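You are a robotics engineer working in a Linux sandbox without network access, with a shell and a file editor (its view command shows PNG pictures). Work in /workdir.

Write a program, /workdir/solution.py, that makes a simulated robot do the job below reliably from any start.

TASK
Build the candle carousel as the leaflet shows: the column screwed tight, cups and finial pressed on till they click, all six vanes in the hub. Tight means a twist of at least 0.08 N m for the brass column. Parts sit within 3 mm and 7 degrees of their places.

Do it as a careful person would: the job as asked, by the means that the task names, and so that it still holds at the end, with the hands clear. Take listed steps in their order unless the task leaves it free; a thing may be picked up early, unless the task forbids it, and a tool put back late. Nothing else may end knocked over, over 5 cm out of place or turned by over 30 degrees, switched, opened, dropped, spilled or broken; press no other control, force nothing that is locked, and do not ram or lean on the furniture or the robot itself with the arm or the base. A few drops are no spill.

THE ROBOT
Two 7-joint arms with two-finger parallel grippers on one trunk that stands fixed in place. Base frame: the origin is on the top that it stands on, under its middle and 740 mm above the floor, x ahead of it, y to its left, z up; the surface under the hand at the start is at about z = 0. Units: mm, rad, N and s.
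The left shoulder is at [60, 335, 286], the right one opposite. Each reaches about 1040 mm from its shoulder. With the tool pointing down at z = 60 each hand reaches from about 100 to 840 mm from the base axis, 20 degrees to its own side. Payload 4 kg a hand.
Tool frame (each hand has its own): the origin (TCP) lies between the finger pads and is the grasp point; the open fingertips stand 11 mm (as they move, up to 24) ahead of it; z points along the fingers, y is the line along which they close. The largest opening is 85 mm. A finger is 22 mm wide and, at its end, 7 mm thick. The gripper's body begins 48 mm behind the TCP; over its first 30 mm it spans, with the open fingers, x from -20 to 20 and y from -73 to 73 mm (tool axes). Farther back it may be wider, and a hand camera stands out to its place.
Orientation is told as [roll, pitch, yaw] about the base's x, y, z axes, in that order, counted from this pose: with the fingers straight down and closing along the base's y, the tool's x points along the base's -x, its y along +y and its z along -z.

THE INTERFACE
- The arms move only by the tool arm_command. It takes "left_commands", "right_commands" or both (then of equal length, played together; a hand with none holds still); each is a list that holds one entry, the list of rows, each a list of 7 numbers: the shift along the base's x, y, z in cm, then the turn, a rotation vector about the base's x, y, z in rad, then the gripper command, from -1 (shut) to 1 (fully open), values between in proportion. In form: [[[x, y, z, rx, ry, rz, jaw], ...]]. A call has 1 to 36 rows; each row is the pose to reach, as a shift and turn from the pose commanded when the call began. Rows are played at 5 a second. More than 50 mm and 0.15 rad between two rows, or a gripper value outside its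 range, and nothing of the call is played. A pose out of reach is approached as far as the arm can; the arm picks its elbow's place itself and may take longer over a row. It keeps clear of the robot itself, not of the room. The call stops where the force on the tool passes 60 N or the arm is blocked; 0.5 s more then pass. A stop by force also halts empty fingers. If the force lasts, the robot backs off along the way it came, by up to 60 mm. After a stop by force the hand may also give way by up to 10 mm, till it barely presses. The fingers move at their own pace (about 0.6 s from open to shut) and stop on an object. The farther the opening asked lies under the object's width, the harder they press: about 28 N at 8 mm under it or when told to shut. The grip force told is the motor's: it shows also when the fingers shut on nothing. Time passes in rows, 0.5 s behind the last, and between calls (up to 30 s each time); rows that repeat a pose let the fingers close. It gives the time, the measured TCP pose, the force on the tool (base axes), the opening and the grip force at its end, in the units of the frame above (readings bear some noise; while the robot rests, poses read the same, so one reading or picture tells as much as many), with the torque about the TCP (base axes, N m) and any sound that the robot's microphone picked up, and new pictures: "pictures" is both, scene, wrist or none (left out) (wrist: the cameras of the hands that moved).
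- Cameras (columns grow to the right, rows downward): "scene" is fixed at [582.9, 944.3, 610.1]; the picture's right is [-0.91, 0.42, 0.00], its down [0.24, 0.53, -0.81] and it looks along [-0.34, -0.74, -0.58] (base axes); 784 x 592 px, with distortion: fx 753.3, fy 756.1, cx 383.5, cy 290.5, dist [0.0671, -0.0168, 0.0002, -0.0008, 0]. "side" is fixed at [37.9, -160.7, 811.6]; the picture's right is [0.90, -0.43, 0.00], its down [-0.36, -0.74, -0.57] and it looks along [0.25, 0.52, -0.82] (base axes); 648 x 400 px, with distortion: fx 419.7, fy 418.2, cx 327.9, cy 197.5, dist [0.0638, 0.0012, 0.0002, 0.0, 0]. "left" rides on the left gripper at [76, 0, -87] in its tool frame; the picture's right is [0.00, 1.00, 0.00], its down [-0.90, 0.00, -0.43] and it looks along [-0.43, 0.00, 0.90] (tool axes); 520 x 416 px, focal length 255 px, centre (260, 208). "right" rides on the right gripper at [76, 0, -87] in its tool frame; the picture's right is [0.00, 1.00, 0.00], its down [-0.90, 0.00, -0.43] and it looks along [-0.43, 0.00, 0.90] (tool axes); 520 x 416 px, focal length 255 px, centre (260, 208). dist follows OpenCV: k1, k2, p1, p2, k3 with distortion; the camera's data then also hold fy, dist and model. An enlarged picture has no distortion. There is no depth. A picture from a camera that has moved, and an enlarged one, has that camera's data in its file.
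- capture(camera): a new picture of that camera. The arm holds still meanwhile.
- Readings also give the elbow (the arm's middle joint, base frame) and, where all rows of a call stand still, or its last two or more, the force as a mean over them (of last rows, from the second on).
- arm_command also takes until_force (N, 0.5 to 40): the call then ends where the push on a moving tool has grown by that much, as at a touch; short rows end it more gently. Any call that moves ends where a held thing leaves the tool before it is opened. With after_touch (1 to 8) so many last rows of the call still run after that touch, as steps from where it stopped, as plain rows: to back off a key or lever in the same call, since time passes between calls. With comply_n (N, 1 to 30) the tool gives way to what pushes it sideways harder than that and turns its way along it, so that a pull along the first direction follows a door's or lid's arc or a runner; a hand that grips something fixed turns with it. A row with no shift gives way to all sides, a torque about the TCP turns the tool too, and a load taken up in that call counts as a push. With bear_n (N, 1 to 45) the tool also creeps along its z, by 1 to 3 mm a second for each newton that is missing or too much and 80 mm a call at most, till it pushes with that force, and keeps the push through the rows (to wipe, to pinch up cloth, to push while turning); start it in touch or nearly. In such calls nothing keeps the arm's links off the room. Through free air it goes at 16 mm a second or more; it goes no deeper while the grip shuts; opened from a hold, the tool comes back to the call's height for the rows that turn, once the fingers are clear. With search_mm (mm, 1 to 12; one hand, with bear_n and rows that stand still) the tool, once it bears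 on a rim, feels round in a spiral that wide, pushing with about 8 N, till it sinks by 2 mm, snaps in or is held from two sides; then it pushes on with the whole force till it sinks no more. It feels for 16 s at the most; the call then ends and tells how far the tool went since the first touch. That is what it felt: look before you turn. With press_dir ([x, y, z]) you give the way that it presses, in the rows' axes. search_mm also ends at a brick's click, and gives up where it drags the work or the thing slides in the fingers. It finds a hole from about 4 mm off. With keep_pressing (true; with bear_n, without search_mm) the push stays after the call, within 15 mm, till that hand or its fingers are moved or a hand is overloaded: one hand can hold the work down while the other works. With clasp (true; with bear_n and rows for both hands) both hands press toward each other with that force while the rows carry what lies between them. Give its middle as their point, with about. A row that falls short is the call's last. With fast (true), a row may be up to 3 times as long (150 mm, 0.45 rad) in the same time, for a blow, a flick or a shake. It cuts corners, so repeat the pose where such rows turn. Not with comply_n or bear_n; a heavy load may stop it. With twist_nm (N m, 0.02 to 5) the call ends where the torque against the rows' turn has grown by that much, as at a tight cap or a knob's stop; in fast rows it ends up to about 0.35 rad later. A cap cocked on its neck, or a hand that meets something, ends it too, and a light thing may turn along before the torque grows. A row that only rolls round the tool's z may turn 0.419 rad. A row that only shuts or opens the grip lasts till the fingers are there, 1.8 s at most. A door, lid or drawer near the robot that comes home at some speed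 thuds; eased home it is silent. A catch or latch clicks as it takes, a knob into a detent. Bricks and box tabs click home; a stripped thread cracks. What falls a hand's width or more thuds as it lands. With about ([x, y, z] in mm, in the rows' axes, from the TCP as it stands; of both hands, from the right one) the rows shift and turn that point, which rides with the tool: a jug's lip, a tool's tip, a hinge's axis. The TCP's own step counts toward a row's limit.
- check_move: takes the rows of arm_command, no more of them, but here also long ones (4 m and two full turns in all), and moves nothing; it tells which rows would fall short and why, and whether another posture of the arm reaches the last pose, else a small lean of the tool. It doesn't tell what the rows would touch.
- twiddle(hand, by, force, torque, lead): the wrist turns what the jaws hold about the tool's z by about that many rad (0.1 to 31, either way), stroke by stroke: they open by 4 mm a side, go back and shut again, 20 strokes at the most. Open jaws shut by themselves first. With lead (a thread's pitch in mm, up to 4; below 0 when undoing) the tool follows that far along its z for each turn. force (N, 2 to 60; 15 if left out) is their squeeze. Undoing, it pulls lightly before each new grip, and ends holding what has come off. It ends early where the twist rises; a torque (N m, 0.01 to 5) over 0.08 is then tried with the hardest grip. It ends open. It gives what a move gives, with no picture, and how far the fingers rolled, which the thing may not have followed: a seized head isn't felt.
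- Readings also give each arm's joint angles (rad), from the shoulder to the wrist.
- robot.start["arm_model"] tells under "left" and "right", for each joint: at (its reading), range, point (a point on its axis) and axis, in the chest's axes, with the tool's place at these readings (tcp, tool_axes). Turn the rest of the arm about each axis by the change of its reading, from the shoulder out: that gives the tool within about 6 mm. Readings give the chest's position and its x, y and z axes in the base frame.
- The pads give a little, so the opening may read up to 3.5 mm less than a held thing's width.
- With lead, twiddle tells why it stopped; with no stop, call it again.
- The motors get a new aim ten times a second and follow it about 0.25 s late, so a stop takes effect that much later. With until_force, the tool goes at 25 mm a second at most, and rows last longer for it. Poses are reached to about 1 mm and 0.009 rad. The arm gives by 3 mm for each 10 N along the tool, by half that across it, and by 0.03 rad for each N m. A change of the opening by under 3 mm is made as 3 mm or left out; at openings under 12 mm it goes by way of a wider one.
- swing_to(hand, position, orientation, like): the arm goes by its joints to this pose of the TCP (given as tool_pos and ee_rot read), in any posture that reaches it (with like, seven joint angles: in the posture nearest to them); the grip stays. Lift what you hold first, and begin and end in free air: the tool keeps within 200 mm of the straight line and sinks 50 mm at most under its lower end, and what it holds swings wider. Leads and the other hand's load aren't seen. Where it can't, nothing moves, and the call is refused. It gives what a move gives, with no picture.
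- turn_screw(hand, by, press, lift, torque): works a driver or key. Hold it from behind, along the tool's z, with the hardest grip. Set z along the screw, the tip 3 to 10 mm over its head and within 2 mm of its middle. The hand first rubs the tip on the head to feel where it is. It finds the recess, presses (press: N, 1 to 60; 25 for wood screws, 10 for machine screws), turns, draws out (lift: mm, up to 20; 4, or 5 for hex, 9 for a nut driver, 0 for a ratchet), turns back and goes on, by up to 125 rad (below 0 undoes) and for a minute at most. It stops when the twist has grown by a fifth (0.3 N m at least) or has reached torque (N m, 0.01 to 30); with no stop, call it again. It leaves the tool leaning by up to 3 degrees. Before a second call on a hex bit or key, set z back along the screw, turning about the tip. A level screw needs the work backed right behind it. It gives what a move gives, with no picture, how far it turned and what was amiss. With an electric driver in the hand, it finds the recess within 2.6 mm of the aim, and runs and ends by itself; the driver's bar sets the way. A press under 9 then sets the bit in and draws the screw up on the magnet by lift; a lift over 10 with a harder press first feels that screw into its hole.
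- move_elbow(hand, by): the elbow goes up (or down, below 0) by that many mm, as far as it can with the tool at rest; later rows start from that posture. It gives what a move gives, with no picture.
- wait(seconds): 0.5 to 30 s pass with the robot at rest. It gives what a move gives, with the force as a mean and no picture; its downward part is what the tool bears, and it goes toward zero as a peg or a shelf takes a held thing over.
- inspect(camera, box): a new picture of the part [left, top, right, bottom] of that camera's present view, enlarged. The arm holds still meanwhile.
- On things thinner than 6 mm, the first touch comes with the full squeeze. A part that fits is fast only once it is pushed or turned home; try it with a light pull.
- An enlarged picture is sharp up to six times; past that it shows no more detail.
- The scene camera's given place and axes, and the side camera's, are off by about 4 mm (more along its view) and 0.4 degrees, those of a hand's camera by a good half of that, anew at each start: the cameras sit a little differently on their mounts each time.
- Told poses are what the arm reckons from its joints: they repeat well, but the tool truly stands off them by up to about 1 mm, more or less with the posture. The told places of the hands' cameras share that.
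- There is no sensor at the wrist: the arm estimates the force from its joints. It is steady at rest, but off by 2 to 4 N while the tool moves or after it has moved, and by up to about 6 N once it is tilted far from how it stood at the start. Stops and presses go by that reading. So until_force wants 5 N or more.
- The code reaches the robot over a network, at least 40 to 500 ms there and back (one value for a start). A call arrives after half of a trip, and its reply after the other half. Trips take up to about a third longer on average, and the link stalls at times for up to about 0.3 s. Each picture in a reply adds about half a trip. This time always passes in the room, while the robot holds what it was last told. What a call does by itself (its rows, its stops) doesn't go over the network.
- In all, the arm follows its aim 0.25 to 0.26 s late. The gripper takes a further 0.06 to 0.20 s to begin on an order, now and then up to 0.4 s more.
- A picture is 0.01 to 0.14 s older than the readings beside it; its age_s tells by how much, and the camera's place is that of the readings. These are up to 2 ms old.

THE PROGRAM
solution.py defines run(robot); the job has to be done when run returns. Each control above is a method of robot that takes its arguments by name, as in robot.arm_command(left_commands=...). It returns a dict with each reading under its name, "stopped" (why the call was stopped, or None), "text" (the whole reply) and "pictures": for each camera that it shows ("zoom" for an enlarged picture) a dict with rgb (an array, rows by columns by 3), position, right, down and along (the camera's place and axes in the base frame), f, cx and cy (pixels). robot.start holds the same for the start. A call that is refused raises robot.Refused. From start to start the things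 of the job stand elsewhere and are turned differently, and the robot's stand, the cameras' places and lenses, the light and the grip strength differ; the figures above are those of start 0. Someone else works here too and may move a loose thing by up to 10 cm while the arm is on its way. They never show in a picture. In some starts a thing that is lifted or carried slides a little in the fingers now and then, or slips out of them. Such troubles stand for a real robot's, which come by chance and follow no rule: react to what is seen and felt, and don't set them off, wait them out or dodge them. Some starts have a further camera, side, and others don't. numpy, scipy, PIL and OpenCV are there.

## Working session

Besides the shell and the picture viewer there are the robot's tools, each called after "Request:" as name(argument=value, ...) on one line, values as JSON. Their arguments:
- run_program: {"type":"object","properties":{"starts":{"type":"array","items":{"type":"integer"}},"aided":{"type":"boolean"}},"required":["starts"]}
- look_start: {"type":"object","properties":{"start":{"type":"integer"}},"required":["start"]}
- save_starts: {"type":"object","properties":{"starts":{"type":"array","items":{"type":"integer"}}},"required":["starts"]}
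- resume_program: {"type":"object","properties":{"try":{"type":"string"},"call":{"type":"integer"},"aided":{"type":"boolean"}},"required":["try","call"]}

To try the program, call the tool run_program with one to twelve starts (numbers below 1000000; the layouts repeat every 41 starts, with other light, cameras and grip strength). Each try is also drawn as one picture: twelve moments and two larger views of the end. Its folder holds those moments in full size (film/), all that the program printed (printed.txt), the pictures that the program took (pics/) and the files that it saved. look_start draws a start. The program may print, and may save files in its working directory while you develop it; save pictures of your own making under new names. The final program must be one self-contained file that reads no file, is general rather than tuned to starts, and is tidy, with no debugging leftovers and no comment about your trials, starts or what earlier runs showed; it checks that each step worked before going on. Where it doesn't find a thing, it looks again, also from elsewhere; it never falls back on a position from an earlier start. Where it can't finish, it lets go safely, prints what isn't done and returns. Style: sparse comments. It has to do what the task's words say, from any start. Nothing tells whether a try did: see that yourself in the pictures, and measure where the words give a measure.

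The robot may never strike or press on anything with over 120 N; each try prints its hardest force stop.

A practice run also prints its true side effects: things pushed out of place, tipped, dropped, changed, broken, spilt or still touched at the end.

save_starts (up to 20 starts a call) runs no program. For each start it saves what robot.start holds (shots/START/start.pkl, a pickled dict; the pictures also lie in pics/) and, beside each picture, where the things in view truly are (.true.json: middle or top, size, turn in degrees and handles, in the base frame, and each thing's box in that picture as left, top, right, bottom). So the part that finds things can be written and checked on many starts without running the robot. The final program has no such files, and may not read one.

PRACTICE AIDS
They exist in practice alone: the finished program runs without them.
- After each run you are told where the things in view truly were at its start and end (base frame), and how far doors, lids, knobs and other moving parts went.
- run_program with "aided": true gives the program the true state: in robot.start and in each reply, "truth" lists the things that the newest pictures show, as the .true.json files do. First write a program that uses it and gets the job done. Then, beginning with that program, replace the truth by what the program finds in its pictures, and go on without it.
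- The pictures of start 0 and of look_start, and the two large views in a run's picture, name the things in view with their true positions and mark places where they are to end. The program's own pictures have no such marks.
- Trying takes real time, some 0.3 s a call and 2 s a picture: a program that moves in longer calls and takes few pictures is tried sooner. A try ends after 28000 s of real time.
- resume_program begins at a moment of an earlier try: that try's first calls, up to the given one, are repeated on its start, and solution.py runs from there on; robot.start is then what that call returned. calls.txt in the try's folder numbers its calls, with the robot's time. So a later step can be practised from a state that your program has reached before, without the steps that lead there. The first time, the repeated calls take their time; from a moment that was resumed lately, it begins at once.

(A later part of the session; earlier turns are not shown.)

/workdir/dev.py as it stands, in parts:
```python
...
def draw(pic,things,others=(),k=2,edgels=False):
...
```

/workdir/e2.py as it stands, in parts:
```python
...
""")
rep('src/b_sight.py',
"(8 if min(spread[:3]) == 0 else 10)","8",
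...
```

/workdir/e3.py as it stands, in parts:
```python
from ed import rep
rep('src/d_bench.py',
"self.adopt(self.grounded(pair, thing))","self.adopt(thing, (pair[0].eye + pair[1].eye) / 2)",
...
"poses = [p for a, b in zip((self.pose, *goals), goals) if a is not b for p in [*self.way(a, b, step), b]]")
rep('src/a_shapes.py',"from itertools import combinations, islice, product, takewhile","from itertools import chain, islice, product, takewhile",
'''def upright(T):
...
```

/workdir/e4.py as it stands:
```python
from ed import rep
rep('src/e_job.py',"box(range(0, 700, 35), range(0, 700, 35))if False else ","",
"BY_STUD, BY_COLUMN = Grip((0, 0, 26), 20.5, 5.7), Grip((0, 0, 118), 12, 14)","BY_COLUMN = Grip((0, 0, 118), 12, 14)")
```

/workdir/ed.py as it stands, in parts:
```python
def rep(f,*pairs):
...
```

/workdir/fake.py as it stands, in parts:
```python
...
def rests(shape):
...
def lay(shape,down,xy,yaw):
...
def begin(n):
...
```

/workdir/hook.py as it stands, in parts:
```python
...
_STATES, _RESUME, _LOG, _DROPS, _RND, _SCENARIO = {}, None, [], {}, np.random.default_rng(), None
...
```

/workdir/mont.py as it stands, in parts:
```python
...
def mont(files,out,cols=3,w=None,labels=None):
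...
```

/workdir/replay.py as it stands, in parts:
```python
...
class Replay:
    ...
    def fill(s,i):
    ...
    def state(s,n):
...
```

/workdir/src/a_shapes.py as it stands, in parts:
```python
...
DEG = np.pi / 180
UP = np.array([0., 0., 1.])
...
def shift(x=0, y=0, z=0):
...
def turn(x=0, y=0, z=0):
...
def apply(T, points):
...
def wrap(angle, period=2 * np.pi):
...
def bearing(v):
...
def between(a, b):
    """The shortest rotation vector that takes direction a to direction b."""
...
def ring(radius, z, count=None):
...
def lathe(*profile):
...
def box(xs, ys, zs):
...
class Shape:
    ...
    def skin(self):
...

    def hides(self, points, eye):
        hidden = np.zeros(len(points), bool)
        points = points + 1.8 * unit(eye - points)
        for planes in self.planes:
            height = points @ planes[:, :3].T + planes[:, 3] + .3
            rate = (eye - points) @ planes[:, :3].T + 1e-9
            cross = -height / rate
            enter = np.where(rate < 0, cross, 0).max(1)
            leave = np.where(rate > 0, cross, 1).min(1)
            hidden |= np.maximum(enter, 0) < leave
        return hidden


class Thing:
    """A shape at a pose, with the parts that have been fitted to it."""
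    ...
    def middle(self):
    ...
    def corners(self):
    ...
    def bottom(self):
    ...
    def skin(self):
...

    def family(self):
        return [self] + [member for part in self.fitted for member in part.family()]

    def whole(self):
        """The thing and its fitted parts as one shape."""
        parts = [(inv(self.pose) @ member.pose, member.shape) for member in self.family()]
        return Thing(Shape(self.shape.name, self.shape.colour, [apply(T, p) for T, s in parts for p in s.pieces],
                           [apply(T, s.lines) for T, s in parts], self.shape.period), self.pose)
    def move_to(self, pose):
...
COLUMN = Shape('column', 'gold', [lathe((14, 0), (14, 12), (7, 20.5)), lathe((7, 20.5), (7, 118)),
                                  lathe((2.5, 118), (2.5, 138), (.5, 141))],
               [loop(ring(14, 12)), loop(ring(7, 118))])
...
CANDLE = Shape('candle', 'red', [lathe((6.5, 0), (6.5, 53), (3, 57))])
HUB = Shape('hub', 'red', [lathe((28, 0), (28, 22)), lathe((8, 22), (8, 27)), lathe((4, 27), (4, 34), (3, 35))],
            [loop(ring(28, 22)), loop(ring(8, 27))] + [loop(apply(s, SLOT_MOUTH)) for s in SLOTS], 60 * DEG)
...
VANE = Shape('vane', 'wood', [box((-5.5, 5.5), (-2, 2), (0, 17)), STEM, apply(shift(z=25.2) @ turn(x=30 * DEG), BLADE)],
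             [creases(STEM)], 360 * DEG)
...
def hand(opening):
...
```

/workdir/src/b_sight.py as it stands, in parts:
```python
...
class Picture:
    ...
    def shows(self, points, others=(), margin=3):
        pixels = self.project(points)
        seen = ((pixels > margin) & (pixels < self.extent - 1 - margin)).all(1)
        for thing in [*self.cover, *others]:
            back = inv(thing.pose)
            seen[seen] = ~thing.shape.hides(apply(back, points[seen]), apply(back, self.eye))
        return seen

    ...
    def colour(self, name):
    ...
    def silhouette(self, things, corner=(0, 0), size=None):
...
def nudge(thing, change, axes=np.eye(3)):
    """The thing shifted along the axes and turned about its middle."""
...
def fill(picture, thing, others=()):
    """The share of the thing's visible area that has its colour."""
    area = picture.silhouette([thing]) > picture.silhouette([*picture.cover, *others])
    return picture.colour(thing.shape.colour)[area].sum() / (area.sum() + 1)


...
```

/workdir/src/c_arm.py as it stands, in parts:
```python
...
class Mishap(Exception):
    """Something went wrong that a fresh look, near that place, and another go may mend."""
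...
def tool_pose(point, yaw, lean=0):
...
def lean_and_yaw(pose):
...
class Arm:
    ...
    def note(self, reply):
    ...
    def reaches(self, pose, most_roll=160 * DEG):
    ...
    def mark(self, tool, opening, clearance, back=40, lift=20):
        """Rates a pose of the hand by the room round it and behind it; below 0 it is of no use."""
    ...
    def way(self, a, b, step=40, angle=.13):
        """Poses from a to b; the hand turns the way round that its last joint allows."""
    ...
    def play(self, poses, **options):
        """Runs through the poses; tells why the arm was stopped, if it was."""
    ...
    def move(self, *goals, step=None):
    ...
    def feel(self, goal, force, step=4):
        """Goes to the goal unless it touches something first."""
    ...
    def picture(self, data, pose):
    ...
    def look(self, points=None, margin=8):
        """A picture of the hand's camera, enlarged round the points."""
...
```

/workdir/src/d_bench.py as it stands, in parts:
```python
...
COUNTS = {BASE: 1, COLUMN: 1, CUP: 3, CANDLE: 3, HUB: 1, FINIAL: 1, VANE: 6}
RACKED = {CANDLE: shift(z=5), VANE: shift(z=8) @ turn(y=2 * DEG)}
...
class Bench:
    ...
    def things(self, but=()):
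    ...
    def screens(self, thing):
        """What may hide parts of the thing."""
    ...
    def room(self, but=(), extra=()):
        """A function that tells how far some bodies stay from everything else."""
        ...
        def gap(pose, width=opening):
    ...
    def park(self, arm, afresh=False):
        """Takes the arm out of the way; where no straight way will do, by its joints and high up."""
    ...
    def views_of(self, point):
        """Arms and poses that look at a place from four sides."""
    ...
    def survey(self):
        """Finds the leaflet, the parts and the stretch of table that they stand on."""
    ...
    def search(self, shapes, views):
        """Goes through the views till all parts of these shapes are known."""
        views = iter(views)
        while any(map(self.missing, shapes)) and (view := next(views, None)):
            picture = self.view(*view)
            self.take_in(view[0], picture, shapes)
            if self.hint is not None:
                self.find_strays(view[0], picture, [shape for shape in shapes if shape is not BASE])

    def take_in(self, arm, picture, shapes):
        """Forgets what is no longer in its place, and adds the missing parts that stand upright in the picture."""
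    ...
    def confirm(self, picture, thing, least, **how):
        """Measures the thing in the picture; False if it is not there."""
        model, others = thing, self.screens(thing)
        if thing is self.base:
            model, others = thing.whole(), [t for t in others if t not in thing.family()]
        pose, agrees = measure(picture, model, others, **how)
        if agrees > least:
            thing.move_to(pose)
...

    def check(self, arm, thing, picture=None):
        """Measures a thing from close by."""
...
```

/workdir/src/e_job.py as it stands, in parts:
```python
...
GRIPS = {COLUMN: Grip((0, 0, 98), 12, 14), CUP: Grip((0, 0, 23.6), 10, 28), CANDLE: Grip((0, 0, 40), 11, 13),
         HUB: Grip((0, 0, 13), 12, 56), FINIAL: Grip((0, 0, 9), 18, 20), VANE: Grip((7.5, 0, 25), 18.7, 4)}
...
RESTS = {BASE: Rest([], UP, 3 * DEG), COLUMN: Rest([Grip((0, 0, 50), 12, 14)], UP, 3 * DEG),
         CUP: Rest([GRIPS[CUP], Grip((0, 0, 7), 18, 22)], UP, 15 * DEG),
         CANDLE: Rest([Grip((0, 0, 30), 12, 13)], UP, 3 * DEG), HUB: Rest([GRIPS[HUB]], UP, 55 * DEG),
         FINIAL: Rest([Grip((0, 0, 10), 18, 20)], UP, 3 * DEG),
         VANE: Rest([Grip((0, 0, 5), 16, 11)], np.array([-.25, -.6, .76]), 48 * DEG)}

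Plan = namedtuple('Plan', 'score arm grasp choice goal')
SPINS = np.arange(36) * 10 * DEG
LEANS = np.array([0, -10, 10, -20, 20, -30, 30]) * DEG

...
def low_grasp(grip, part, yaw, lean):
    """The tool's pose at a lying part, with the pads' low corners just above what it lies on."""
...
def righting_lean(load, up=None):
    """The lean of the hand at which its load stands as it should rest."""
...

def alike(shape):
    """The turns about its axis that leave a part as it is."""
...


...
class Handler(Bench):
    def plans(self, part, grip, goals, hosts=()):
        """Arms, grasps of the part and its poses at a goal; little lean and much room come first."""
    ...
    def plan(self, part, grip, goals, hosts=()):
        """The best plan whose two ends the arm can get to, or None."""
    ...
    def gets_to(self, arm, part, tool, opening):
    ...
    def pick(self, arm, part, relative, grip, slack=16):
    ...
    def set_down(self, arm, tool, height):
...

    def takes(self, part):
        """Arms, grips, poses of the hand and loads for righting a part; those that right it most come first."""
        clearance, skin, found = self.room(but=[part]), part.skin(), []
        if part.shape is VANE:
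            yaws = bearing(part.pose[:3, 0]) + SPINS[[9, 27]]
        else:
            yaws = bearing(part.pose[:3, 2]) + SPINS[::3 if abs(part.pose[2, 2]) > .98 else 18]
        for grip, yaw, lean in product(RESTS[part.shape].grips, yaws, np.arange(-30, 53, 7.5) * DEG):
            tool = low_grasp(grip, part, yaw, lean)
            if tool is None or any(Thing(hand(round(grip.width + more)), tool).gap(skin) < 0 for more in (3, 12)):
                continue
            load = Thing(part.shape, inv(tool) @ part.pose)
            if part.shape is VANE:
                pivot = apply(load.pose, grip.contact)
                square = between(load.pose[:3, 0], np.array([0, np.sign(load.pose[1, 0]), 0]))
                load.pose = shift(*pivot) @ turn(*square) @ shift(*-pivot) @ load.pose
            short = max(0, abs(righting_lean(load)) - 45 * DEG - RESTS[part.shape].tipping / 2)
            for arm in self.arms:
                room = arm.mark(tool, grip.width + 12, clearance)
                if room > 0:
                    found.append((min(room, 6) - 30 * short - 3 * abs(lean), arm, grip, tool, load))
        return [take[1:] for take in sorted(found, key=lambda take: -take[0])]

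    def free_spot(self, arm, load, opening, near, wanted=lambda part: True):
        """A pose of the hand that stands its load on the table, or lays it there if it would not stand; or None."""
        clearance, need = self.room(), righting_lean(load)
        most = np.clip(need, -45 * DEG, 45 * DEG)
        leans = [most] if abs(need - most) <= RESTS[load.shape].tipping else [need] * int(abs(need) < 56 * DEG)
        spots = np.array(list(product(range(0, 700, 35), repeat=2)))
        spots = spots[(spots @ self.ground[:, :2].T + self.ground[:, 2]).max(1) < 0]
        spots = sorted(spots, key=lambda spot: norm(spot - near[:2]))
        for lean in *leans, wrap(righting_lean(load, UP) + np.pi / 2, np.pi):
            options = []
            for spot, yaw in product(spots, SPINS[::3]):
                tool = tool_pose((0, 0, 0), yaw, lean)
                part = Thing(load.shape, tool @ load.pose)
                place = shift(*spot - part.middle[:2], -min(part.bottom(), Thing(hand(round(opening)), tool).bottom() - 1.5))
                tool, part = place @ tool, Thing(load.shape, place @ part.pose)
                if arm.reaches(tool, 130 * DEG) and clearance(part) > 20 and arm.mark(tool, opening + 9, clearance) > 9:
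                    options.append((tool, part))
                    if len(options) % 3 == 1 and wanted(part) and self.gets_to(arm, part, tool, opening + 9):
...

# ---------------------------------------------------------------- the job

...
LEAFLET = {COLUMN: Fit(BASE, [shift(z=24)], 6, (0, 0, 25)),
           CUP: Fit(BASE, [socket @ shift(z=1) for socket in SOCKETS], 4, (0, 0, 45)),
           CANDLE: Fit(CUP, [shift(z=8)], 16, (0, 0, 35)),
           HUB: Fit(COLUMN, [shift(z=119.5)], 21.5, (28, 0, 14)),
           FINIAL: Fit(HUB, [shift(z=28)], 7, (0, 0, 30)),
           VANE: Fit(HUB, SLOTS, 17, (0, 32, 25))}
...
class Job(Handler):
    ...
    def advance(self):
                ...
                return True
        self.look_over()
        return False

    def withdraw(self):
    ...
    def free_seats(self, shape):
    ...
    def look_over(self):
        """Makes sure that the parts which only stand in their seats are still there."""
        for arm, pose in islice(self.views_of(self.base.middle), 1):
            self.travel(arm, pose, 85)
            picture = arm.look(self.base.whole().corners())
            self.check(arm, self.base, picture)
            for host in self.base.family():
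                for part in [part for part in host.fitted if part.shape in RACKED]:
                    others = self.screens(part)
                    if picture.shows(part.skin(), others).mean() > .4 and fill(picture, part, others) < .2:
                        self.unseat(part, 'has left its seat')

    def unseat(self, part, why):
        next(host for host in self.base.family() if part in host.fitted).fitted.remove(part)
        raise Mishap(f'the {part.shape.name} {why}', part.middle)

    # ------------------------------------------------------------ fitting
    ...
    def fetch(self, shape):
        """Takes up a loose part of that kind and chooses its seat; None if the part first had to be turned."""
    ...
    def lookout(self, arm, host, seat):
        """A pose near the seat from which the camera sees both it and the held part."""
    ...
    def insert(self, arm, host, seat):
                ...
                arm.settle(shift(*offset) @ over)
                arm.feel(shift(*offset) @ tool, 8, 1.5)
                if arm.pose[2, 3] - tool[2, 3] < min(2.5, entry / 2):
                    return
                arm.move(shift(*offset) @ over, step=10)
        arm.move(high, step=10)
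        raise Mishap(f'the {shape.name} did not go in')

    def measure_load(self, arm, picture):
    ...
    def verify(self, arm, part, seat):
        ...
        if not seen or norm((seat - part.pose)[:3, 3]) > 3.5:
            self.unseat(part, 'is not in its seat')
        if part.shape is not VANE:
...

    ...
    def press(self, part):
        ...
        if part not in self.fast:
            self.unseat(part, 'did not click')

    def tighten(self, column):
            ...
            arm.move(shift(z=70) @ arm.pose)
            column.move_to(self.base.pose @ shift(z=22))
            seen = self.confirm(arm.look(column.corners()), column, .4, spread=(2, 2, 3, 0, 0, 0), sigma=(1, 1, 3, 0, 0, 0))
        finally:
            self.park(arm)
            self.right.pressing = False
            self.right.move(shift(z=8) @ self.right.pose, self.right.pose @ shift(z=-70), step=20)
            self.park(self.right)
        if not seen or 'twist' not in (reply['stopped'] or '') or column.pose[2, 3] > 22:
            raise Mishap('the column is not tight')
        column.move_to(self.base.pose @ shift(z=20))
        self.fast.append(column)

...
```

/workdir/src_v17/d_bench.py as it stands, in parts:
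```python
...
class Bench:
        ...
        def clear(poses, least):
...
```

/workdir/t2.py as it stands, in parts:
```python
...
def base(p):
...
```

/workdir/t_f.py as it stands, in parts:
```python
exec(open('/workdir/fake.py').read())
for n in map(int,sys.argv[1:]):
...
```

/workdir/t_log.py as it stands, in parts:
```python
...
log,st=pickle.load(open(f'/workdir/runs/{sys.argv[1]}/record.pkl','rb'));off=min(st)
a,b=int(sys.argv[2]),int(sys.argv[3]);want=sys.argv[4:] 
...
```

View /workdir/tmp/a.png

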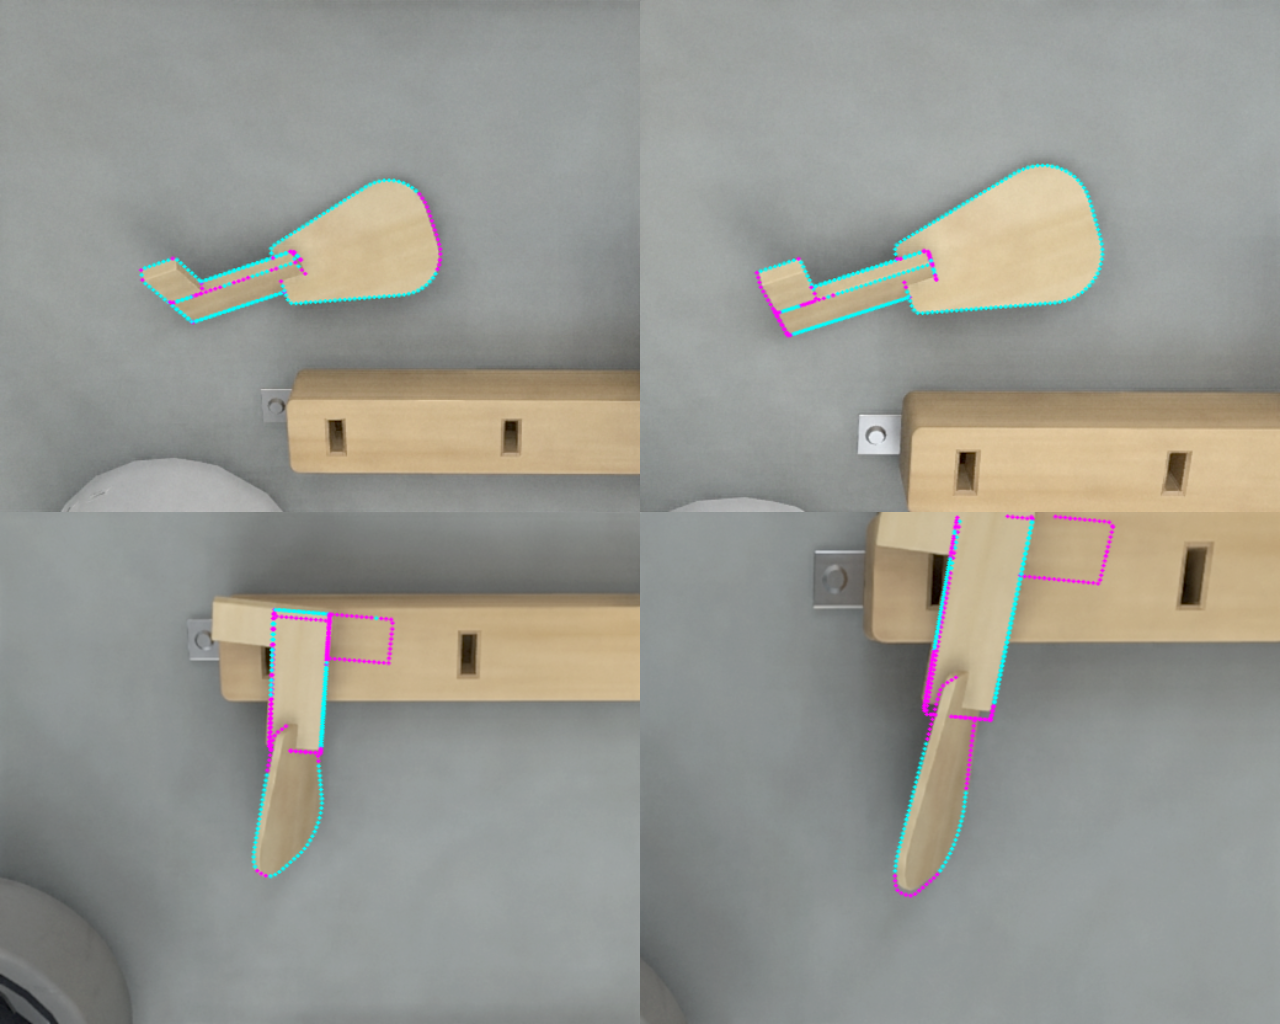

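```bash
cd /workdir; tail -22 runs/019_start4/log.txt | cut -c1-220 | head -12; grep -B14 -m1 "no hand" runs/019_start15/log.txt | cut -c1-220; cat > t_g.py <<'E'
exec(open('/workdir/replay.py').read())
R=Replay('019_start4');job=R.state(635)
v=[t for t in job.loose if t.shape is VANE][0];print(v.pose,v.bottom())
for arm,grip,tool,load in job.takes(v):
    l,y=lean_and_yaw(tool);print(arm.side,tool[:3,3],l/DEG,round(y/DEG),round(righting_lean(load)/DEG),round(arm.mark(tool,23,job.room(but=[v])),1))
E
python t_g.py
```

```text
[596 971s]   load vane 0.65 moved [-0.   0.3 -0.2] at [301.7 302.4 206.5] err [-0.3  0.4  0.5] tilt 3.0/3 yaw 147/147.0 op 3.9
[596 971s]   confirm hub 0.62 at [329.9 245.5 157. ] err [-0.1 -0.5 -0. ] tilt 2.7/3 yaw -92/147.0
[600 981s]   feel off [-0.1 -0.4  0.5]
[603 983s]   confirm vane 0.84 at [281.9 274.4 163.7] err [-0.1  0.4  1.7] tilt 1.3/1 yaw 149/149.0
[603 983s] -- advance cpu 35
[605 983s] PICK right vane [102.   46.1   8. ] tilt 2 lean 2 yaw 135
[611 994s]   confirm vane 0.83 at [128.8  20.7  24.1] err [0.8 0.7 0.1] tilt 2.0/2 yaw -45/-45.0
[624 1014s]   confirm base 0.55 at [329.4 246.7  15. ] err [-0.6  0.7 -0. ] tilt 0.0/0 yaw 97/-114.0
[625 1014s]   load vane 0.61 moved [-1.   0.3  0.9] at [393.5 242.8 199.8] err [ 0.5 -0.2 -0.2] tilt 4.0/6 yaw 28/28.0 op 3.9
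[625 1014s]   confirm hub 0.54 at [329.4 246.  157. ] err [-0.6  0.  -0. ] tilt 1.0/1 yaw -89/150.0
[632 1027s]   feel off [ 0.2  0.2 -0.2]
[635 1030s]   confirm vane 0.80 at [377.7 275.2 160.5] err [0.7 0.2 0.5] tilt 1.8/4 yaw 32/32.0
[629 972s]   feel off [-0.1  0.4  0. ]
[632 975s]   confirm vane 0.69 at [371.9 288.4 160.7] err [2.9 0.4 2.7] tilt 1.3/5 yaw 32/32.0
[632 975s] -- advance cpu 34
[632 975s] RELAY vane  
[635 979s] check_move right hand would fall short: row 5, 6, 7, 8 (row 5: the arm would meet the robot's body; short by 22.0 mm and 0.052 rad; another posture of the arm re
[636 979s] check_move right hand would fall short: row 6, 7, 8, 9 (row 6: the arm would meet the robot's body; short by 38.0 mm and 0.087 rad; another posture of the arm re
[637 979s] check_move right hand would fall short: row 5, 6, 7, 8 (row 5: the arm would meet the robot's body; short by 8.0 mm and 0.017 rad; another posture of the arm rea
[638 979s] check_move right hand would fall short: row 5, 6, 7, 8 (row 5: the arm would meet the robot's body; short by 7.0 mm and 0.017 rad; another posture of the arm rea
[639 979s] check_move right hand would fall short: row 6, 7, 8, 9 (row 6: the arm would meet the robot's body; short by 38.0 mm and 0.087 rad; another posture of the arm re
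[640 979s] check_move right hand would fall short: row 5, 6, 7, 8 (row 5: the arm would meet the robot's body; short by 4.0 mm and 0.017 rad; another posture of the arm rea
[646 979s] check_move right hand would fall short: row 6, 7, 8, 9 (row 6: the arm would meet the other arm; short by 15.0 mm and 0.035 rad; another posture of the arm reach
[647 979s] check_move right hand would fall short: row 6, 7, 8, 9 (row 6: the arm would meet the other arm; short by 14.0 mm and 0.035 rad; another posture of the arm reach
[648 979s] check_move right hand would fall short: row 6, 7, 8, 9 (row 6: the arm would meet the other arm; short by 15.0 mm and 0.035 rad; another posture of the arm reach
[649 979s] check_move right hand would fall short: row 7, 8, 9, 10 (row 7: the arm would meet the other arm; short by 14.0 mm and 0.035 rad; another posture of the arm reac
[650 979s] MISHAP no hand can take the vane
[[ -0.4  -0.6  -0.7 137.7]
 [ -0.9   0.3   0.3 237.8]
 [  0.    0.7  -0.7  23.6]
 [  0.    0.    0.    1. ]] 0.0
right [141.6 235.9  34. ] [13.1 27.  -0. ] -26 -158 10.5
left [141.6 235.9  34. ] [13.1 27.  -0. ] 154 158 3.9
right [141.6 235.9  34. ] [13.1 27.  -0. ] 154 158 3.5
right [139.9 236.7  34.9] [ 9.8 20.3 -0. ] -26 -165 7.8
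right [139.9 236.7  34.9] [ 9.8 20.3 -0. ] 154 165 10.4
right [138.1 237.6  35.6] [ 6.5 13.5 -0. ] 154 173 10.4
right [138.1 237.6  35.6] [ 6.5 13.5 -0. ] -26 -173 5.3
```

```bash
cd /workdir; python t_log.py 019_start31 583 622 hub | cut -c1-130 | grep -E "until|inspect"; grep -E "^\[(58[0-9]|59[0-2]|62[0-2]) " runs/019_start31/log.txt | cut -c1-150; cat > t_g.py <<'E'
exec(open('/workdir/replay.py').read())
ims=[]
for run,n,frm in (('019_start6',633,627),('019_start31',628,622)):
    R=Replay(run);job=R.state(frm);r=R.fill(n);side=R.log[n][1]['camera'];arm=getattr(job,side)
    arm.note([x[2] for x in R.log[:n] if 'left_tool_pos' in x[2]][-1]);p=arm.picture(r['pictures']['zoom'],arm.pose)
    print([(t.shape.name,round(fill(p,t,job.screens(t)),2),p.shows(t.skin(),job.screens(t)).mean().round(2)) for t in job.base.family() if t.shape in RACKED])
    ims.append(draw(p,[t for t in job.base.family() if t.shape in (VANE,CANDLE,HUB)],(),1.3))
mont(ims,'tmp/a.png',2)
E
python t_g.py
```

```text
584 inspect r an hub[323.0, 241.0, 157.0]y-143t1
585 inspect r an hub[323.0, 241.0, 157.0]y-143t1
587 arm_com r 7r [319.5 266.8 208.1] [  0.   1. -81.] F[ 1.   0.4 -0.7] op 4.1 {'until_force': 10} 
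591 arm_com r 15r [319.6 266.6 194. ] [  0.   1. -81.] F[ 0.6  0.5 -0.3] op 4.1 {'until_force': 8} stopped in row 15 (right hand):
597 arm_com r 14r [321.5 267.1 204.3] [  0.   1. -81.] F[0.6 0.7 0.7] op 4.1 {'until_force': 8} stopped in row 8 (right hand): the
603 arm_com r 15r [320.4 268.5 202.8] [  0.   1. -81.] F[0.4 0.1 0.8] op 4.1 {'until_force': 8} stopped in row 10 (right hand): th
609 arm_com r 15r [319.5 268.8 203. ] [  0.   1. -81.] F[1.3 0.9 1.3] op 4.1 {'until_force': 8} stopped in row 10 (right hand): th
613 arm_com r 15r [318.6 266.9 192.7] [ -0.   1. -81.] F[1.8 0.6 5.6] op 4.1 {'until_force': 8} 
619 arm_com r 15r [318.4 265.8 188.9] [ -0.   1. -81.] F[1.6 1.6 0.5] op 4.1 {'until_force': 8} 
622 inspect r an hub[323.0, 241.0, 157.0]y-141t2
[584 899s]   confirm base 0.70 at [322.3 240.3  15. ] err [-0.7 -0.7 -0. ] tilt 0.0/0 yaw -19/-110.0
[585 899s]   load vane 0.61 moved [ 0.   0.  -0.1] at [349.2 299.7 203.4] err [ 0.2 -0.3 -1.6] tilt 0.8/1 yaw 96/96.0 op 4.1
[585 899s]   confirm hub 0.53 at [323.3 241.3 157. ] err [ 0.3  0.3 -0. ] tilt 1.3/1 yaw -22/-143.0
[591 910s] stopped arm_command stopped in row 15 (right hand): the force on the tool changed by as much as was asked; the
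[591 910s]   feel off [ 0.1 -0.4  5.5]
[622 952s]   confirm vane 0.85 at [313.4 295.4 163.1] err [-0.6  0.4  0.1] tilt 0.5/1 yaw 99/99.0
[622 952s] -- advance cpu 34
[622 952s] LOOK_OVER
[('vane', np.float64(0.83), np.float64(0.93)), ('vane', np.float64(0.98), np.float64(0.94)), ('vane', np.float64(0.88), np.float64(0.9)), ('vane', np.float64(0.98), np.float64(0.94)), ('vane', np.float64(0.89), np.float64(0.62)), ('vane', np.float64(0.87), np.float64(0.82)), ('candle', np.float64(0.88), np.float64(0.37)), ('candle', np.float64(0.0), np.float64(0.0)), ('candle', np.float64(0.0), np.float64(0.72))]
[('vane', np.float64(0.0), np.float64(0.9)), ('vane', np.float64(1.0), np.float64(0.94)), ('vane', np.float64(0.98), np.float64(0.59)), ('vane', np.float64(0.96), np.float64(0.79)), ('vane', np.float64(0.94), np.float64(0.92)), ('vane', np.float64(1.0), np.float64(0.94)), ('candle', np.float64(0.0), np.float64(0.0)), ('candle', np.float64(0.0), np.float64(0.72)), ('candle', np.float64(0.26), np.float64(0.39))]
```

View /workdir/tmp/a.png

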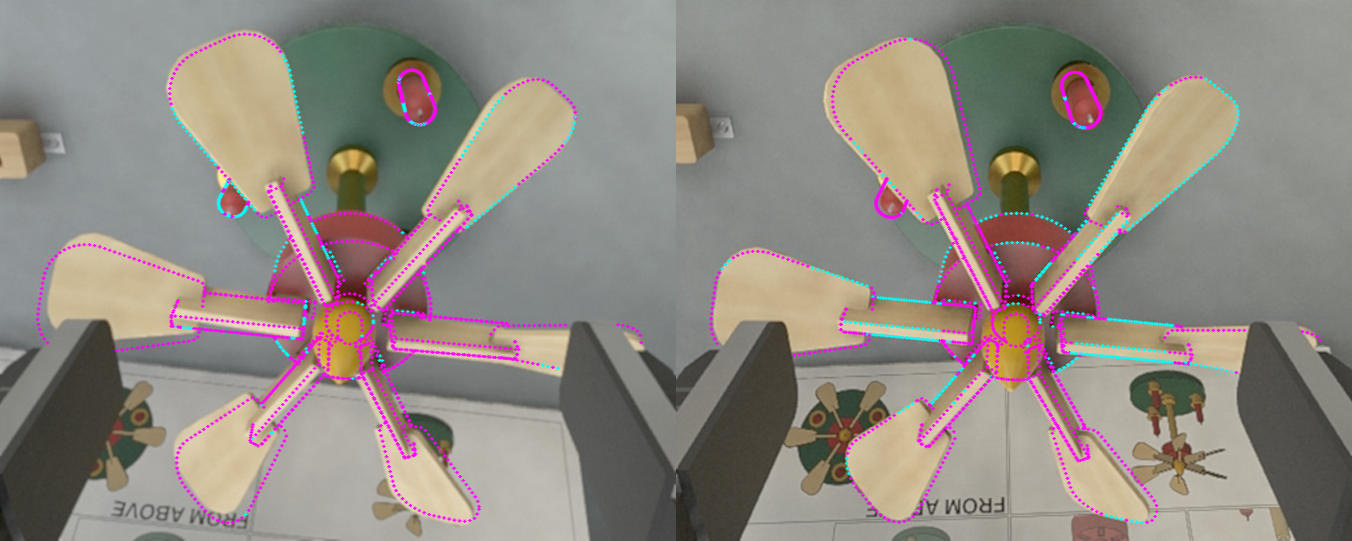

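```bash
cd /workdir; python - <<'E'
from ed import rep
rep('src/a_shapes.py','''    def family(self):
        return [self] + [member for part in self.fitted for member in part.family()]

    def whole(self):
        """The thing and its fitted parts as one shape."""
        parts = [(inv(self.pose) @ member.pose, member.shape) for member in self.family()]
''','''    def hides(self, points, eye):
        back = inv(self.pose)
        return self.shape.hides(apply(back, points), apply(back, eye))

    def family(self, but=None):
        return [self] + [member for part in self.fitted if part.shape is not but for member in part.family(but)]

    def whole(self):
        """The thing and its fitted parts as one shape, without the hub, which turns by itself."""
        parts = [(inv(self.pose) @ member.pose, member.shape) for member in self.family(but=HUB)]
''')
rep('src/b_sight.py','''            back = inv(thing.pose)
            seen[seen] = ~thing.shape.hides(apply(back, points[seen]), apply(back, self.eye))
''','''            seen[seen] = ~thing.hides(points[seen], self.eye)
''','''    area = picture.silhouette([thing]) > picture.silhouette([*picture.cover, *others])
    return picture.colour(thing.shape.colour)[area].sum() / (area.sum() + 1)
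''','''    in_front = [other for other in others if other.hides(thing.skin(), picture.eye).any()]
    area = picture.silhouette([thing]) > picture.silhouette(picture.cover + in_front)
    return (picture.colour(thing.shape.colour)[area].sum() + 5) / (area.sum() + 10)
''')
rep('src/d_bench.py','''[t for t in others if t not in thing.family()]''','''[t for t in others if t not in thing.family(but=HUB)]''')
rep('src/e_job.py',
'''            column.move_to(self.base.pose @ shift(z=22))
            seen = self.confirm(arm.look(column.corners()), column, .4, spread=(2, 2, 3, 0, 0, 0), sigma=(1, 1, 3, 0, 0, 0))
        finally:
            self.park(arm)
            self.right.pressing = False
            self.right.move(shift(z=8) @ self.right.pose, self.right.pose @ shift(z=-70), step=20)
            self.park(self.right)
        if not seen or 'twist' not in (reply['stopped'] or '') or column.pose[2, 3] > 22:
''','''        finally:
            self.park(arm)
            self.right.pressing = False
            self.right.move(shift(z=25) @ self.right.pose, step=8)
            self.right.move(self.right.pose @ shift(z=-60), step=20)
            self.park(self.right)
        if 'twist' not in (reply['stopped'] or ''):
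''',
'''        if self.hint is not None:
            self.search(COUNTS''','''        if self.hint is not None:
            if self.base in self.loose and any(part.shape is VANE for part in self.base.family()):
                self.look_over()
            self.search(COUNTS''',
'''        self.look_over()
        return False
''','''        self.look_over()
        return self.hint is not None
''',
'''        """Makes sure that the parts which only stand in their seats are still there."""
''','''        """Finds how the hub has turned, and whether the parts that only stand in their seats are still there."""
''',
'''            picture = arm.look(self.base.whole().corners())
            self.check(arm, self.base, picture)
            for host in self.base.family():
                for part in [part for part in host.fitted if part.shape in RACKED]:
                    others = self.screens(part)
                    if picture.shows(part.skin(), others).mean() > .4 and fill(picture, part, others) < .2:
                        self.unseat(part, 'has left its seat')

    def unseat(self, part, why):
        next(host for host in self.base.family() if part in host.fitted).fitted.remove(part)
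        raise Mishap(f'the {part.shape.name} {why}', part.middle)
''','''            picture = arm.look(apply(self.base.pose, lathe((80, 0), (100, 180))))
            self.check(arm, self.base, picture)
            hub, wood = next(part for part in self.base.family() if part.shape is HUB), picture.colour('wood')

            def matches(angle):
                change = hub.pose @ turn(z=angle) @ inv(hub.pose)
                vanes = [Thing(VANE, change @ part.pose) for part in hub.fitted if part.shape is VANE]
                return wood[picture.silhouette(vanes) > 0].mean() - .03 * abs(angle)

            hub.move_to(hub.pose @ turn(z=max(np.arange(-180, 180, 2) * DEG, key=matches)))
            for part in [part for part in self.base.family() if part.shape in RACKED]:
                others = self.screens(part)
                if picture.shows(part.skin(), others).mean() > .4 and fill(picture, part, others) < .15:
                    self.hint = self.unseat(part)

    def unseat(self, part):
        next(host for host in self.base.family() if part in host.fitted).fitted.remove(part)
        return part.middle
''',
'''            self.unseat(part, 'is not in its seat')''','''            raise Mishap(f'the {part.shape.name} is not in its seat', self.unseat(part))''',
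'''            self.unseat(part, 'did not click')''','''            raise Mishap(f'the {part.shape.name} did not click', self.unseat(part))''',
'''                arm.feel(shift(*offset) @ tool, 8, 1.5)
                if arm.pose[2, 3] - tool[2, 3] < min(2.5, entry / 2):
                    return
                arm.move(shift(*offset) @ over, step=10)
        arm.move(high, step=10)
        raise Mishap(f'the {shape.name} did not go in')
''','''                if self.sink(arm, shift(*offset) @ tool, entry):
                    return
                arm.move(shift(*offset) @ over, step=10)
        arm.move(high, step=10)
        raise Mishap(f'the {shape.name} did not go in')

    def sink(self, arm, tool, entry):
        """Lowers the held part into its seat, and wiggles it if it sticks on the way."""
        arm.feel(tool, 8, 1.5)
        short = arm.pose[2, 3] - tool[2, 3]
        if 2 < short < entry / 2:
            arm.play([shift(*point, -k / 5) @ arm.pose for k, point in enumerate(np.tile(ring(1, 0, 6)[:, :2], (3, 1)))],
                     until_force=7)
            return arm.pose[2, 3] - tool[2, 3] < 3.5
        return short < min(2.5, entry / 2)
''')
s=open('src/e_job.py').read()
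a=s.index('    def takes(self, part):');b=s.index('# ---------------------------------------------------------------- the job')
s=s[:a]+'''    def takes(self, part):
        """The ways to take up a fallen part."""
        clearance, skin = self.room(but=[part]), part.skin()
        if part.shape is VANE:
            yaws = bearing(part.pose[:3, 0]) + SPINS[[9, 27]]
        else:
            yaws = bearing(part.pose[:3, 2]) + SPINS[::3 if abs(part.pose[2, 2]) > .98 else 18]
        for grip, yaw, lean in product(RESTS[part.shape].grips, yaws, np.arange(-30, 53, 7.5) * DEG):
            tool = low_grasp(grip, part, yaw, lean)
            if tool is None or any(Thing(hand(round(grip.width + more)), tool).gap(skin) < 0 for more in (3, 12)):
                continue
            load = Thing(part.shape, inv(tool) @ part.pose)
            if part.shape is VANE:
                pivot = apply(load.pose, grip.contact)
                square = between(load.pose[:3, 0], np.array([0, np.sign(load.pose[1, 0]), 0]))
                load.pose = shift(*pivot) @ turn(*square) @ shift(*-pivot) @ load.pose
            for arm in self.arms:
                room = arm.mark(tool, grip.width + 12, clearance)
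                if room > 0:
                    yield Take(arm, grip, tool, load, lean, room)

    def free_spot(self, arm, load, opening, lean, near, wanted=lambda part: True):
        """A pose of the hand, at that lean, that sets its load on a clear stretch of the table; or None."""
        clearance, tried = self.room(), 0
        spots = np.array(list(product(range(0, 700, 35), repeat=2)))
        spots = spots[(spots @ self.ground[:, :2].T + self.ground[:, 2]).max(1) < 0]
        for spot, yaw in product(sorted(spots, key=lambda spot: norm(spot - near[:2])), SPINS[::3]):
            tool = tool_pose((0, 0, 0), yaw, lean)
            part = Thing(load.shape, tool @ load.pose)
            low = min(part.bottom(), Thing(hand(round(opening)), tool).bottom() - 1.5)
            place = shift(*spot - part.middle[:2], -low)
            tool, part = place @ tool, Thing(load.shape, place @ part.pose)
            if arm.reaches(tool, 130 * DEG) and clearance(part) > 20 and arm.mark(tool, opening + 9, clearance) > 9:
                tried += 1
                if tried % 5 == 1 and wanted(part) and self.gets_to(arm, part, tool, opening + 9):
                    return tool
                if tried > 150:
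                    break

    def put_aside(self, arm):
        for lean in [lean for lean in put_leans(arm.load) if lean is not None]:
            tool = self.free_spot(arm, arm.load, arm.opening, lean, arm.pose[:3, 3])
            if tool is not None:
                self.hint = self.set_down(arm, tool, 15).middle
                return
        raise Mishap(f'there is no free spot for the {arm.load.shape.name}')

    def relay(self, part, goals, hosts):
        """Stands a part up, else lays it flat, else only moves it, to where a hand can go on with it."""
        shape, rest = part.shape, RESTS[part.shape]

        def handy(put):
            tipping = between(put.pose[:3, :3] @ rest.up, UP)
            if norm(tipping) > rest.tipping + 8 * DEG:
                stages = 1 if abs(put.pose[2, 2]) < .35 else 2
                return any(lean is not None for take in self.takes(put) if take.room > 4
                           for lean in put_leans(take.load)[:stages])
            put = nudge(put, [0, 0, 0, *tipping])
            put = nudge(put, [0, 0, -put.bottom(), 0, 0, 0])
            return any(plan.score > -2 for plan in self.plans(put, GRIPS[shape], goals, hosts))

        options, barred, patience = [], [], 12
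        for take in self.takes(part):
            for stage, lean in enumerate([*put_leans(take.load), take.lean]):
                if lean is not None:
                    fall = abs(righting_lean(take.load) - lean) * (stage == 0)
                    options.append((100 * stage + 6 * fall + 3 * (lean ** 2 + take.lean ** 2) - min(take.room, 6), take, lean))
        for _, take, lean in sorted(options, key=lambda option: option[0]):
            arm, grip, tool, load = take[:4]
            if any(take is other for other in barred) or not patience:
                continue
            if not self.gets_to(arm, part, tool, grip.width + 12):
                barred.append(take)
                continue
            patience -= 1
            spot = self.free_spot(arm, load, grip.width, lean, part.middle, handy)
            if spot is not None:
                self.pick(arm, part, inv(part.pose) @ tool, grip, 12)
                arm.load = load
                self.hint = self.set_down(arm, spot, 15).middle
                return
        raise Mishap(f'no hand can take the {shape.name}')


'''+s[b:]
open('src/e_job.py','w').write(s)
rep('src/e_job.py','''Plan = namedtuple('Plan', 'score arm grasp choice goal')
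''','''Plan = namedtuple('Plan', 'score arm grasp choice goal')
Take = namedtuple('Take', 'arm grip tool load lean room')
''','''def alike(shape):''','''def put_leans(load):
    """The leans of the hand that stand its load up and that lay it flat; None for one that is too much."""
    need = righting_lean(load)
    most = np.clip(need, -45 * DEG, 45 * DEG)
    stand = most if abs(need - most) <= RESTS[load.shape].tipping else need
    flat = wrap(righting_lean(load, UP) + np.pi / 2, np.pi)
    return [lean if abs(lean) < 56 * DEG else None for lean in (stand, flat)]


def alike(shape):''')
E
cat > t_r.py <<'E'
"""relay planning on random lying parts"""
exec(open('/workdir/fake.py').read())
shape=globals()[sys.argv[1]];seeds=range(int(sys.argv[2]),int(sys.argv[3]))
for seed in seeds:
    rnd=np.random.default_rng(seed);F,job=begin([0,1,2,3,5,7][seed%6])
    with contextlib.redirect_stdout(io.StringIO()):
        job.survey()
        if shape is not COLUMN: job.base.move_to(shift(322,254)@turn(z=15*DEG))
        for sh in LEAFLET:
            if sh is shape: break
            while job.free_seats(sh):
                h,seat=job.free_seats(sh)[0];t=[t for t in job.loose if t.shape is sh][0];job.loose.remove(t);t.pose=h.pose@seat@shift(z=-4*(sh is COLUMN));h.fitted.append(t);job.fast.append(t)
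        L=[t for t in job.loose if t.shape is shape];src=L[rnd.integers(len(L))]
        for t in L:
            if t is src or shape is not VANE or rnd.random()<.7: job.loose.remove(t)
        keep=[t for t in job.loose if t.shape is shape];job.fixtures+=keep;job.loose=[t for t in job.loose if t not in keep];job.missing=lambda s:1*(s is shape and bool(F.world))
        R=rests(shape);k=rnd.integers(len(R));cl=job.room()
        while True:
            xy=src.middle[:2]+rnd.random()**2*(job.base.middle[:2]-src.middle[:2])+rnd.normal(0,25,2);t=lay(shape,R[k],xy,rnd.random()*7)
            if cl(t)>1 and all(o.gap(t.skin())>1 for o in job.things()): break
        job.loose.append(t);_LOG.clear();t0=time.time();res='loop';gap=cl(t)
        try:
            for i in range(5):
                if job.hint is not None: job.search([shape],job.views_of(job.hint));job.hint=None
                arm=job.fetch(shape)
                if arm: job.lookout(arm,*job.target);res='ok';break
        except Mishap as e: res=str(e)
    print(seed,'rest',k,xy.round(),f'gap {gap:.0f}',res,f'{time.time()-t0:.0f}s',' | '.join(' '.join(w[2:4]+w[-6:]).replace('tilt ','t').replace('lean ','l').replace('yaw ','y').replace('drop ','d') for w in (l.split() for l in _LOG if 'PICK' in l or 'PUT' in l)),flush=True)
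E
export OMP_NUM_THREADS=1; (timeout 500 python t_r.py VANE 0 15 > tmp/f0.txt 2>&1 &  timeout 500 python t_r.py VANE 15 30 > tmp/f1.txt 2>&1; wait); grep -hv heard tmp/f0.txt tmp/f1.txt | cut -c1-230
```

```text
0 rest 3 [223.  89.] gap 7 no hand can take the vane 0s 
1 rest 2 [202. 185.] gap 17 loop 28s PICK right t133 l15 y46 | PUT vane t133 d0.0 l15 | PICK right t133 l15 y150 | PUT vane t133 d0.0 l15 | PICK right t133 l15 y-90 | PUT vane t133 d-0.0 l15 | PICK right t133 l15 y150 | PUT vane t
2 rest 1 [216. 113.] gap 3 no hand can take the vane 15s 
3 rest 0 [197.  82.] gap 3 ok 2s PICK right t90 l22 y-33 | PUT vane t38 d7.6 l29 | PICK left t41 l41 y-175
4 rest 4 [270. 144.] gap 4 no hand can take the vane 0s 
5 rest 4 [226. 130.] gap 8 ok 0s PICK right t41 l38 y-68
6 rest 2 [187. 207.] gap 16 loop 80s PICK left t133 l15 y139 | PUT vane t133 d0.0 l15 | PICK left t133 l15 y120 | PUT vane t133 d-0.0 l15 | PICK left t133 l15 y-120 | PUT vane t133 d0.0 l15 | PICK left t133 l15 y-120 | PUT vane t1
7 rest 3 [161.   8.] gap 11 ok 9s PICK left t170 l0 y98 | PUT vane t170 d0.0 l0 | PICK left t170 l45 y-150 | PUT vane t90 d8.7 l55 | PICK left t90 l37 y-90 | PUT vane t38 d2.7 l14 | PICK right t41 l38 y158
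8 rest 1 [197.  83.] gap 2 no hand can take the vane 17s 
9 rest 4 [120. 163.] gap 11 ok 0s PICK right t41 l41 y153
10 rest 4 [252. 183.] gap 9 no hand can take the vane 0s 
11 rest 0 [ 89. 234.] gap 5 no hand can take the vane 0s 
12 rest 1 [225. 165.] gap 21 ok 7s PICK right t90 l52 y-117 | PUT vane t7 d11.8 l45 | PICK right t41 l38 y-146
13 rest 4 [202.  95.] gap 5 no hand can take the vane 0s 
14 rest 4 [197. 246.] gap 21 no hand can take the vane 0s 
15 rest 3 [248. 105.] gap 10 ok 6s PICK left t170 l0 y121 | PUT vane t170 d0.0 l0 | PICK left t170 l0 y-90 | PUT vane t170 d0.0 l0 | PICK left t170 l52 y90 | PUT vane t90 d-0.0 l47 | PICK left t90 l22 y120 | PUT vane t38 d7.6 l29 
16 rest 2 [248. 144.] gap 20 loop 41s PICK left t133 l15 y64 | PUT vane t133 d0.0 l15 | PICK left t133 l15 y-90 | PUT vane t133 d-0.0 l15 | PICK left t133 l15 y-120 | PUT vane t133 d0.0 l15 | PICK left t133 l15 y-150 | PUT vane t1
17 rest 4 [224. 148.] gap 15 ok 0s PICK right t41 l37 y-61
18 rest 1 [173.  37.] gap 13 no hand can take the vane 8s 
19 rest 2 [285. 148.] gap 10 no hand can take the vane 0s 
20 rest 1 [107.  -3.] gap 10 no hand can take the vane 21s 
21 rest 3 [ 77. 137.] gap 21 ok 7s PICK right t170 l0 y174 | PUT vane t170 d-0.0 l0 | PICK right t170 l52 y150 | PUT vane t90 d-0.0 l47 | PICK left t90 l22 y-60 | PUT vane t38 d7.6 l29 | PICK left t41 l41 y-145
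22 rest 1 [255. 185.] gap 6 no hand can take the vane 23s 
23 rest 3 [116. 214.] gap 5 ok 5s PICK right t170 l52 y-88 | PUT vane t90 d0.0 l47 | PICK left t90 l22 y-60 | PUT vane t38 d7.6 l29 | PICK left t41 l41 y-145
24 rest 1 [164. 219.] gap 21 ok 1s PICK right t90 l52 y-89 | PUT vane t7 d11.8 l45 | PICK right t41 l41 y-89
25 rest 0 [239. 131.] gap 4 no hand can take the vane 0s 
26 rest 2 [154.  21.] gap 3 no hand can take the vane 0s 
27 rest 3 [117. 204.] gap 21 ok 7s PICK right t170 l0 y108 | PUT vane t170 d-0.0 l0 | PICK left t170 l52 y-90 | PUT vane t90 d0.0 l47 | PICK right t90 l22 y60 | PUT vane t38 d7.6 l29 | PICK left t41 l41 y-145
28 rest 4 [249. 164.] gap 21 ok 0s PICK right t41 l41 y-42
29 rest 0 [255. 175.] gap 21 ok 5s PICK left t90 l22 y29 | PUT vane t38 d7.6 l29 | PICK right t41 l38 y-142
```

```bash
cd /workdir; cat > t_g.py <<'E'
exec(open('/workdir/dev.py').read())
g=box(np.arange(-5.25,79,.5),np.arange(-17,17,.5)+.25,np.arange(.25,36,.5));P=g[VANE.gap(g)<=0];c=P.mean(0);print(c,len(P)/8)
C=VANE.corners-c
for phi in range(-180,180,10):
    best=min(((-(C@u)).max(),p) for p in range(-40,41) for u in [np.array([np.sin(p*DEG),np.cos(p*DEG)*np.sin(phi*DEG),np.cos(p*DEG)*np.cos(phi*DEG)])])
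    print(f'{phi}:{best[0]:.1f}/{best[1]}',end='  ')
E
python t_g.py
```

```text
[31.72  0.01 22.81] 5948.25
-180:10.9/2  -170:12.0/4  -160:13.2/6  -150:13.6/7  -140:13.9/8  -130:13.6/9  -120:12.8/10  -110:12.0/11  -100:10.7/11  -90:9.2/11  -80:10.1/6  -70:10.7/1  -60:11.3/-4  -50:11.8/-10  -40:12.0/-14  -30:12.6/-17  -20:13.8/-17  -10:15.1/-16  0:16.0/-14  10:17.0/-12  20:17.7/-9  30:17.8/-7  40:17.4/-3  50:16.2/0  60:15.1/3  70:13.5/6  80:11.7/8  90:9.2/11  100:9.4/9  110:9.4/6  120:8.9/4  130:8.1/1  140:8.3/0  150:9.0/0  160:9.3/0  170:9.4/0  
```

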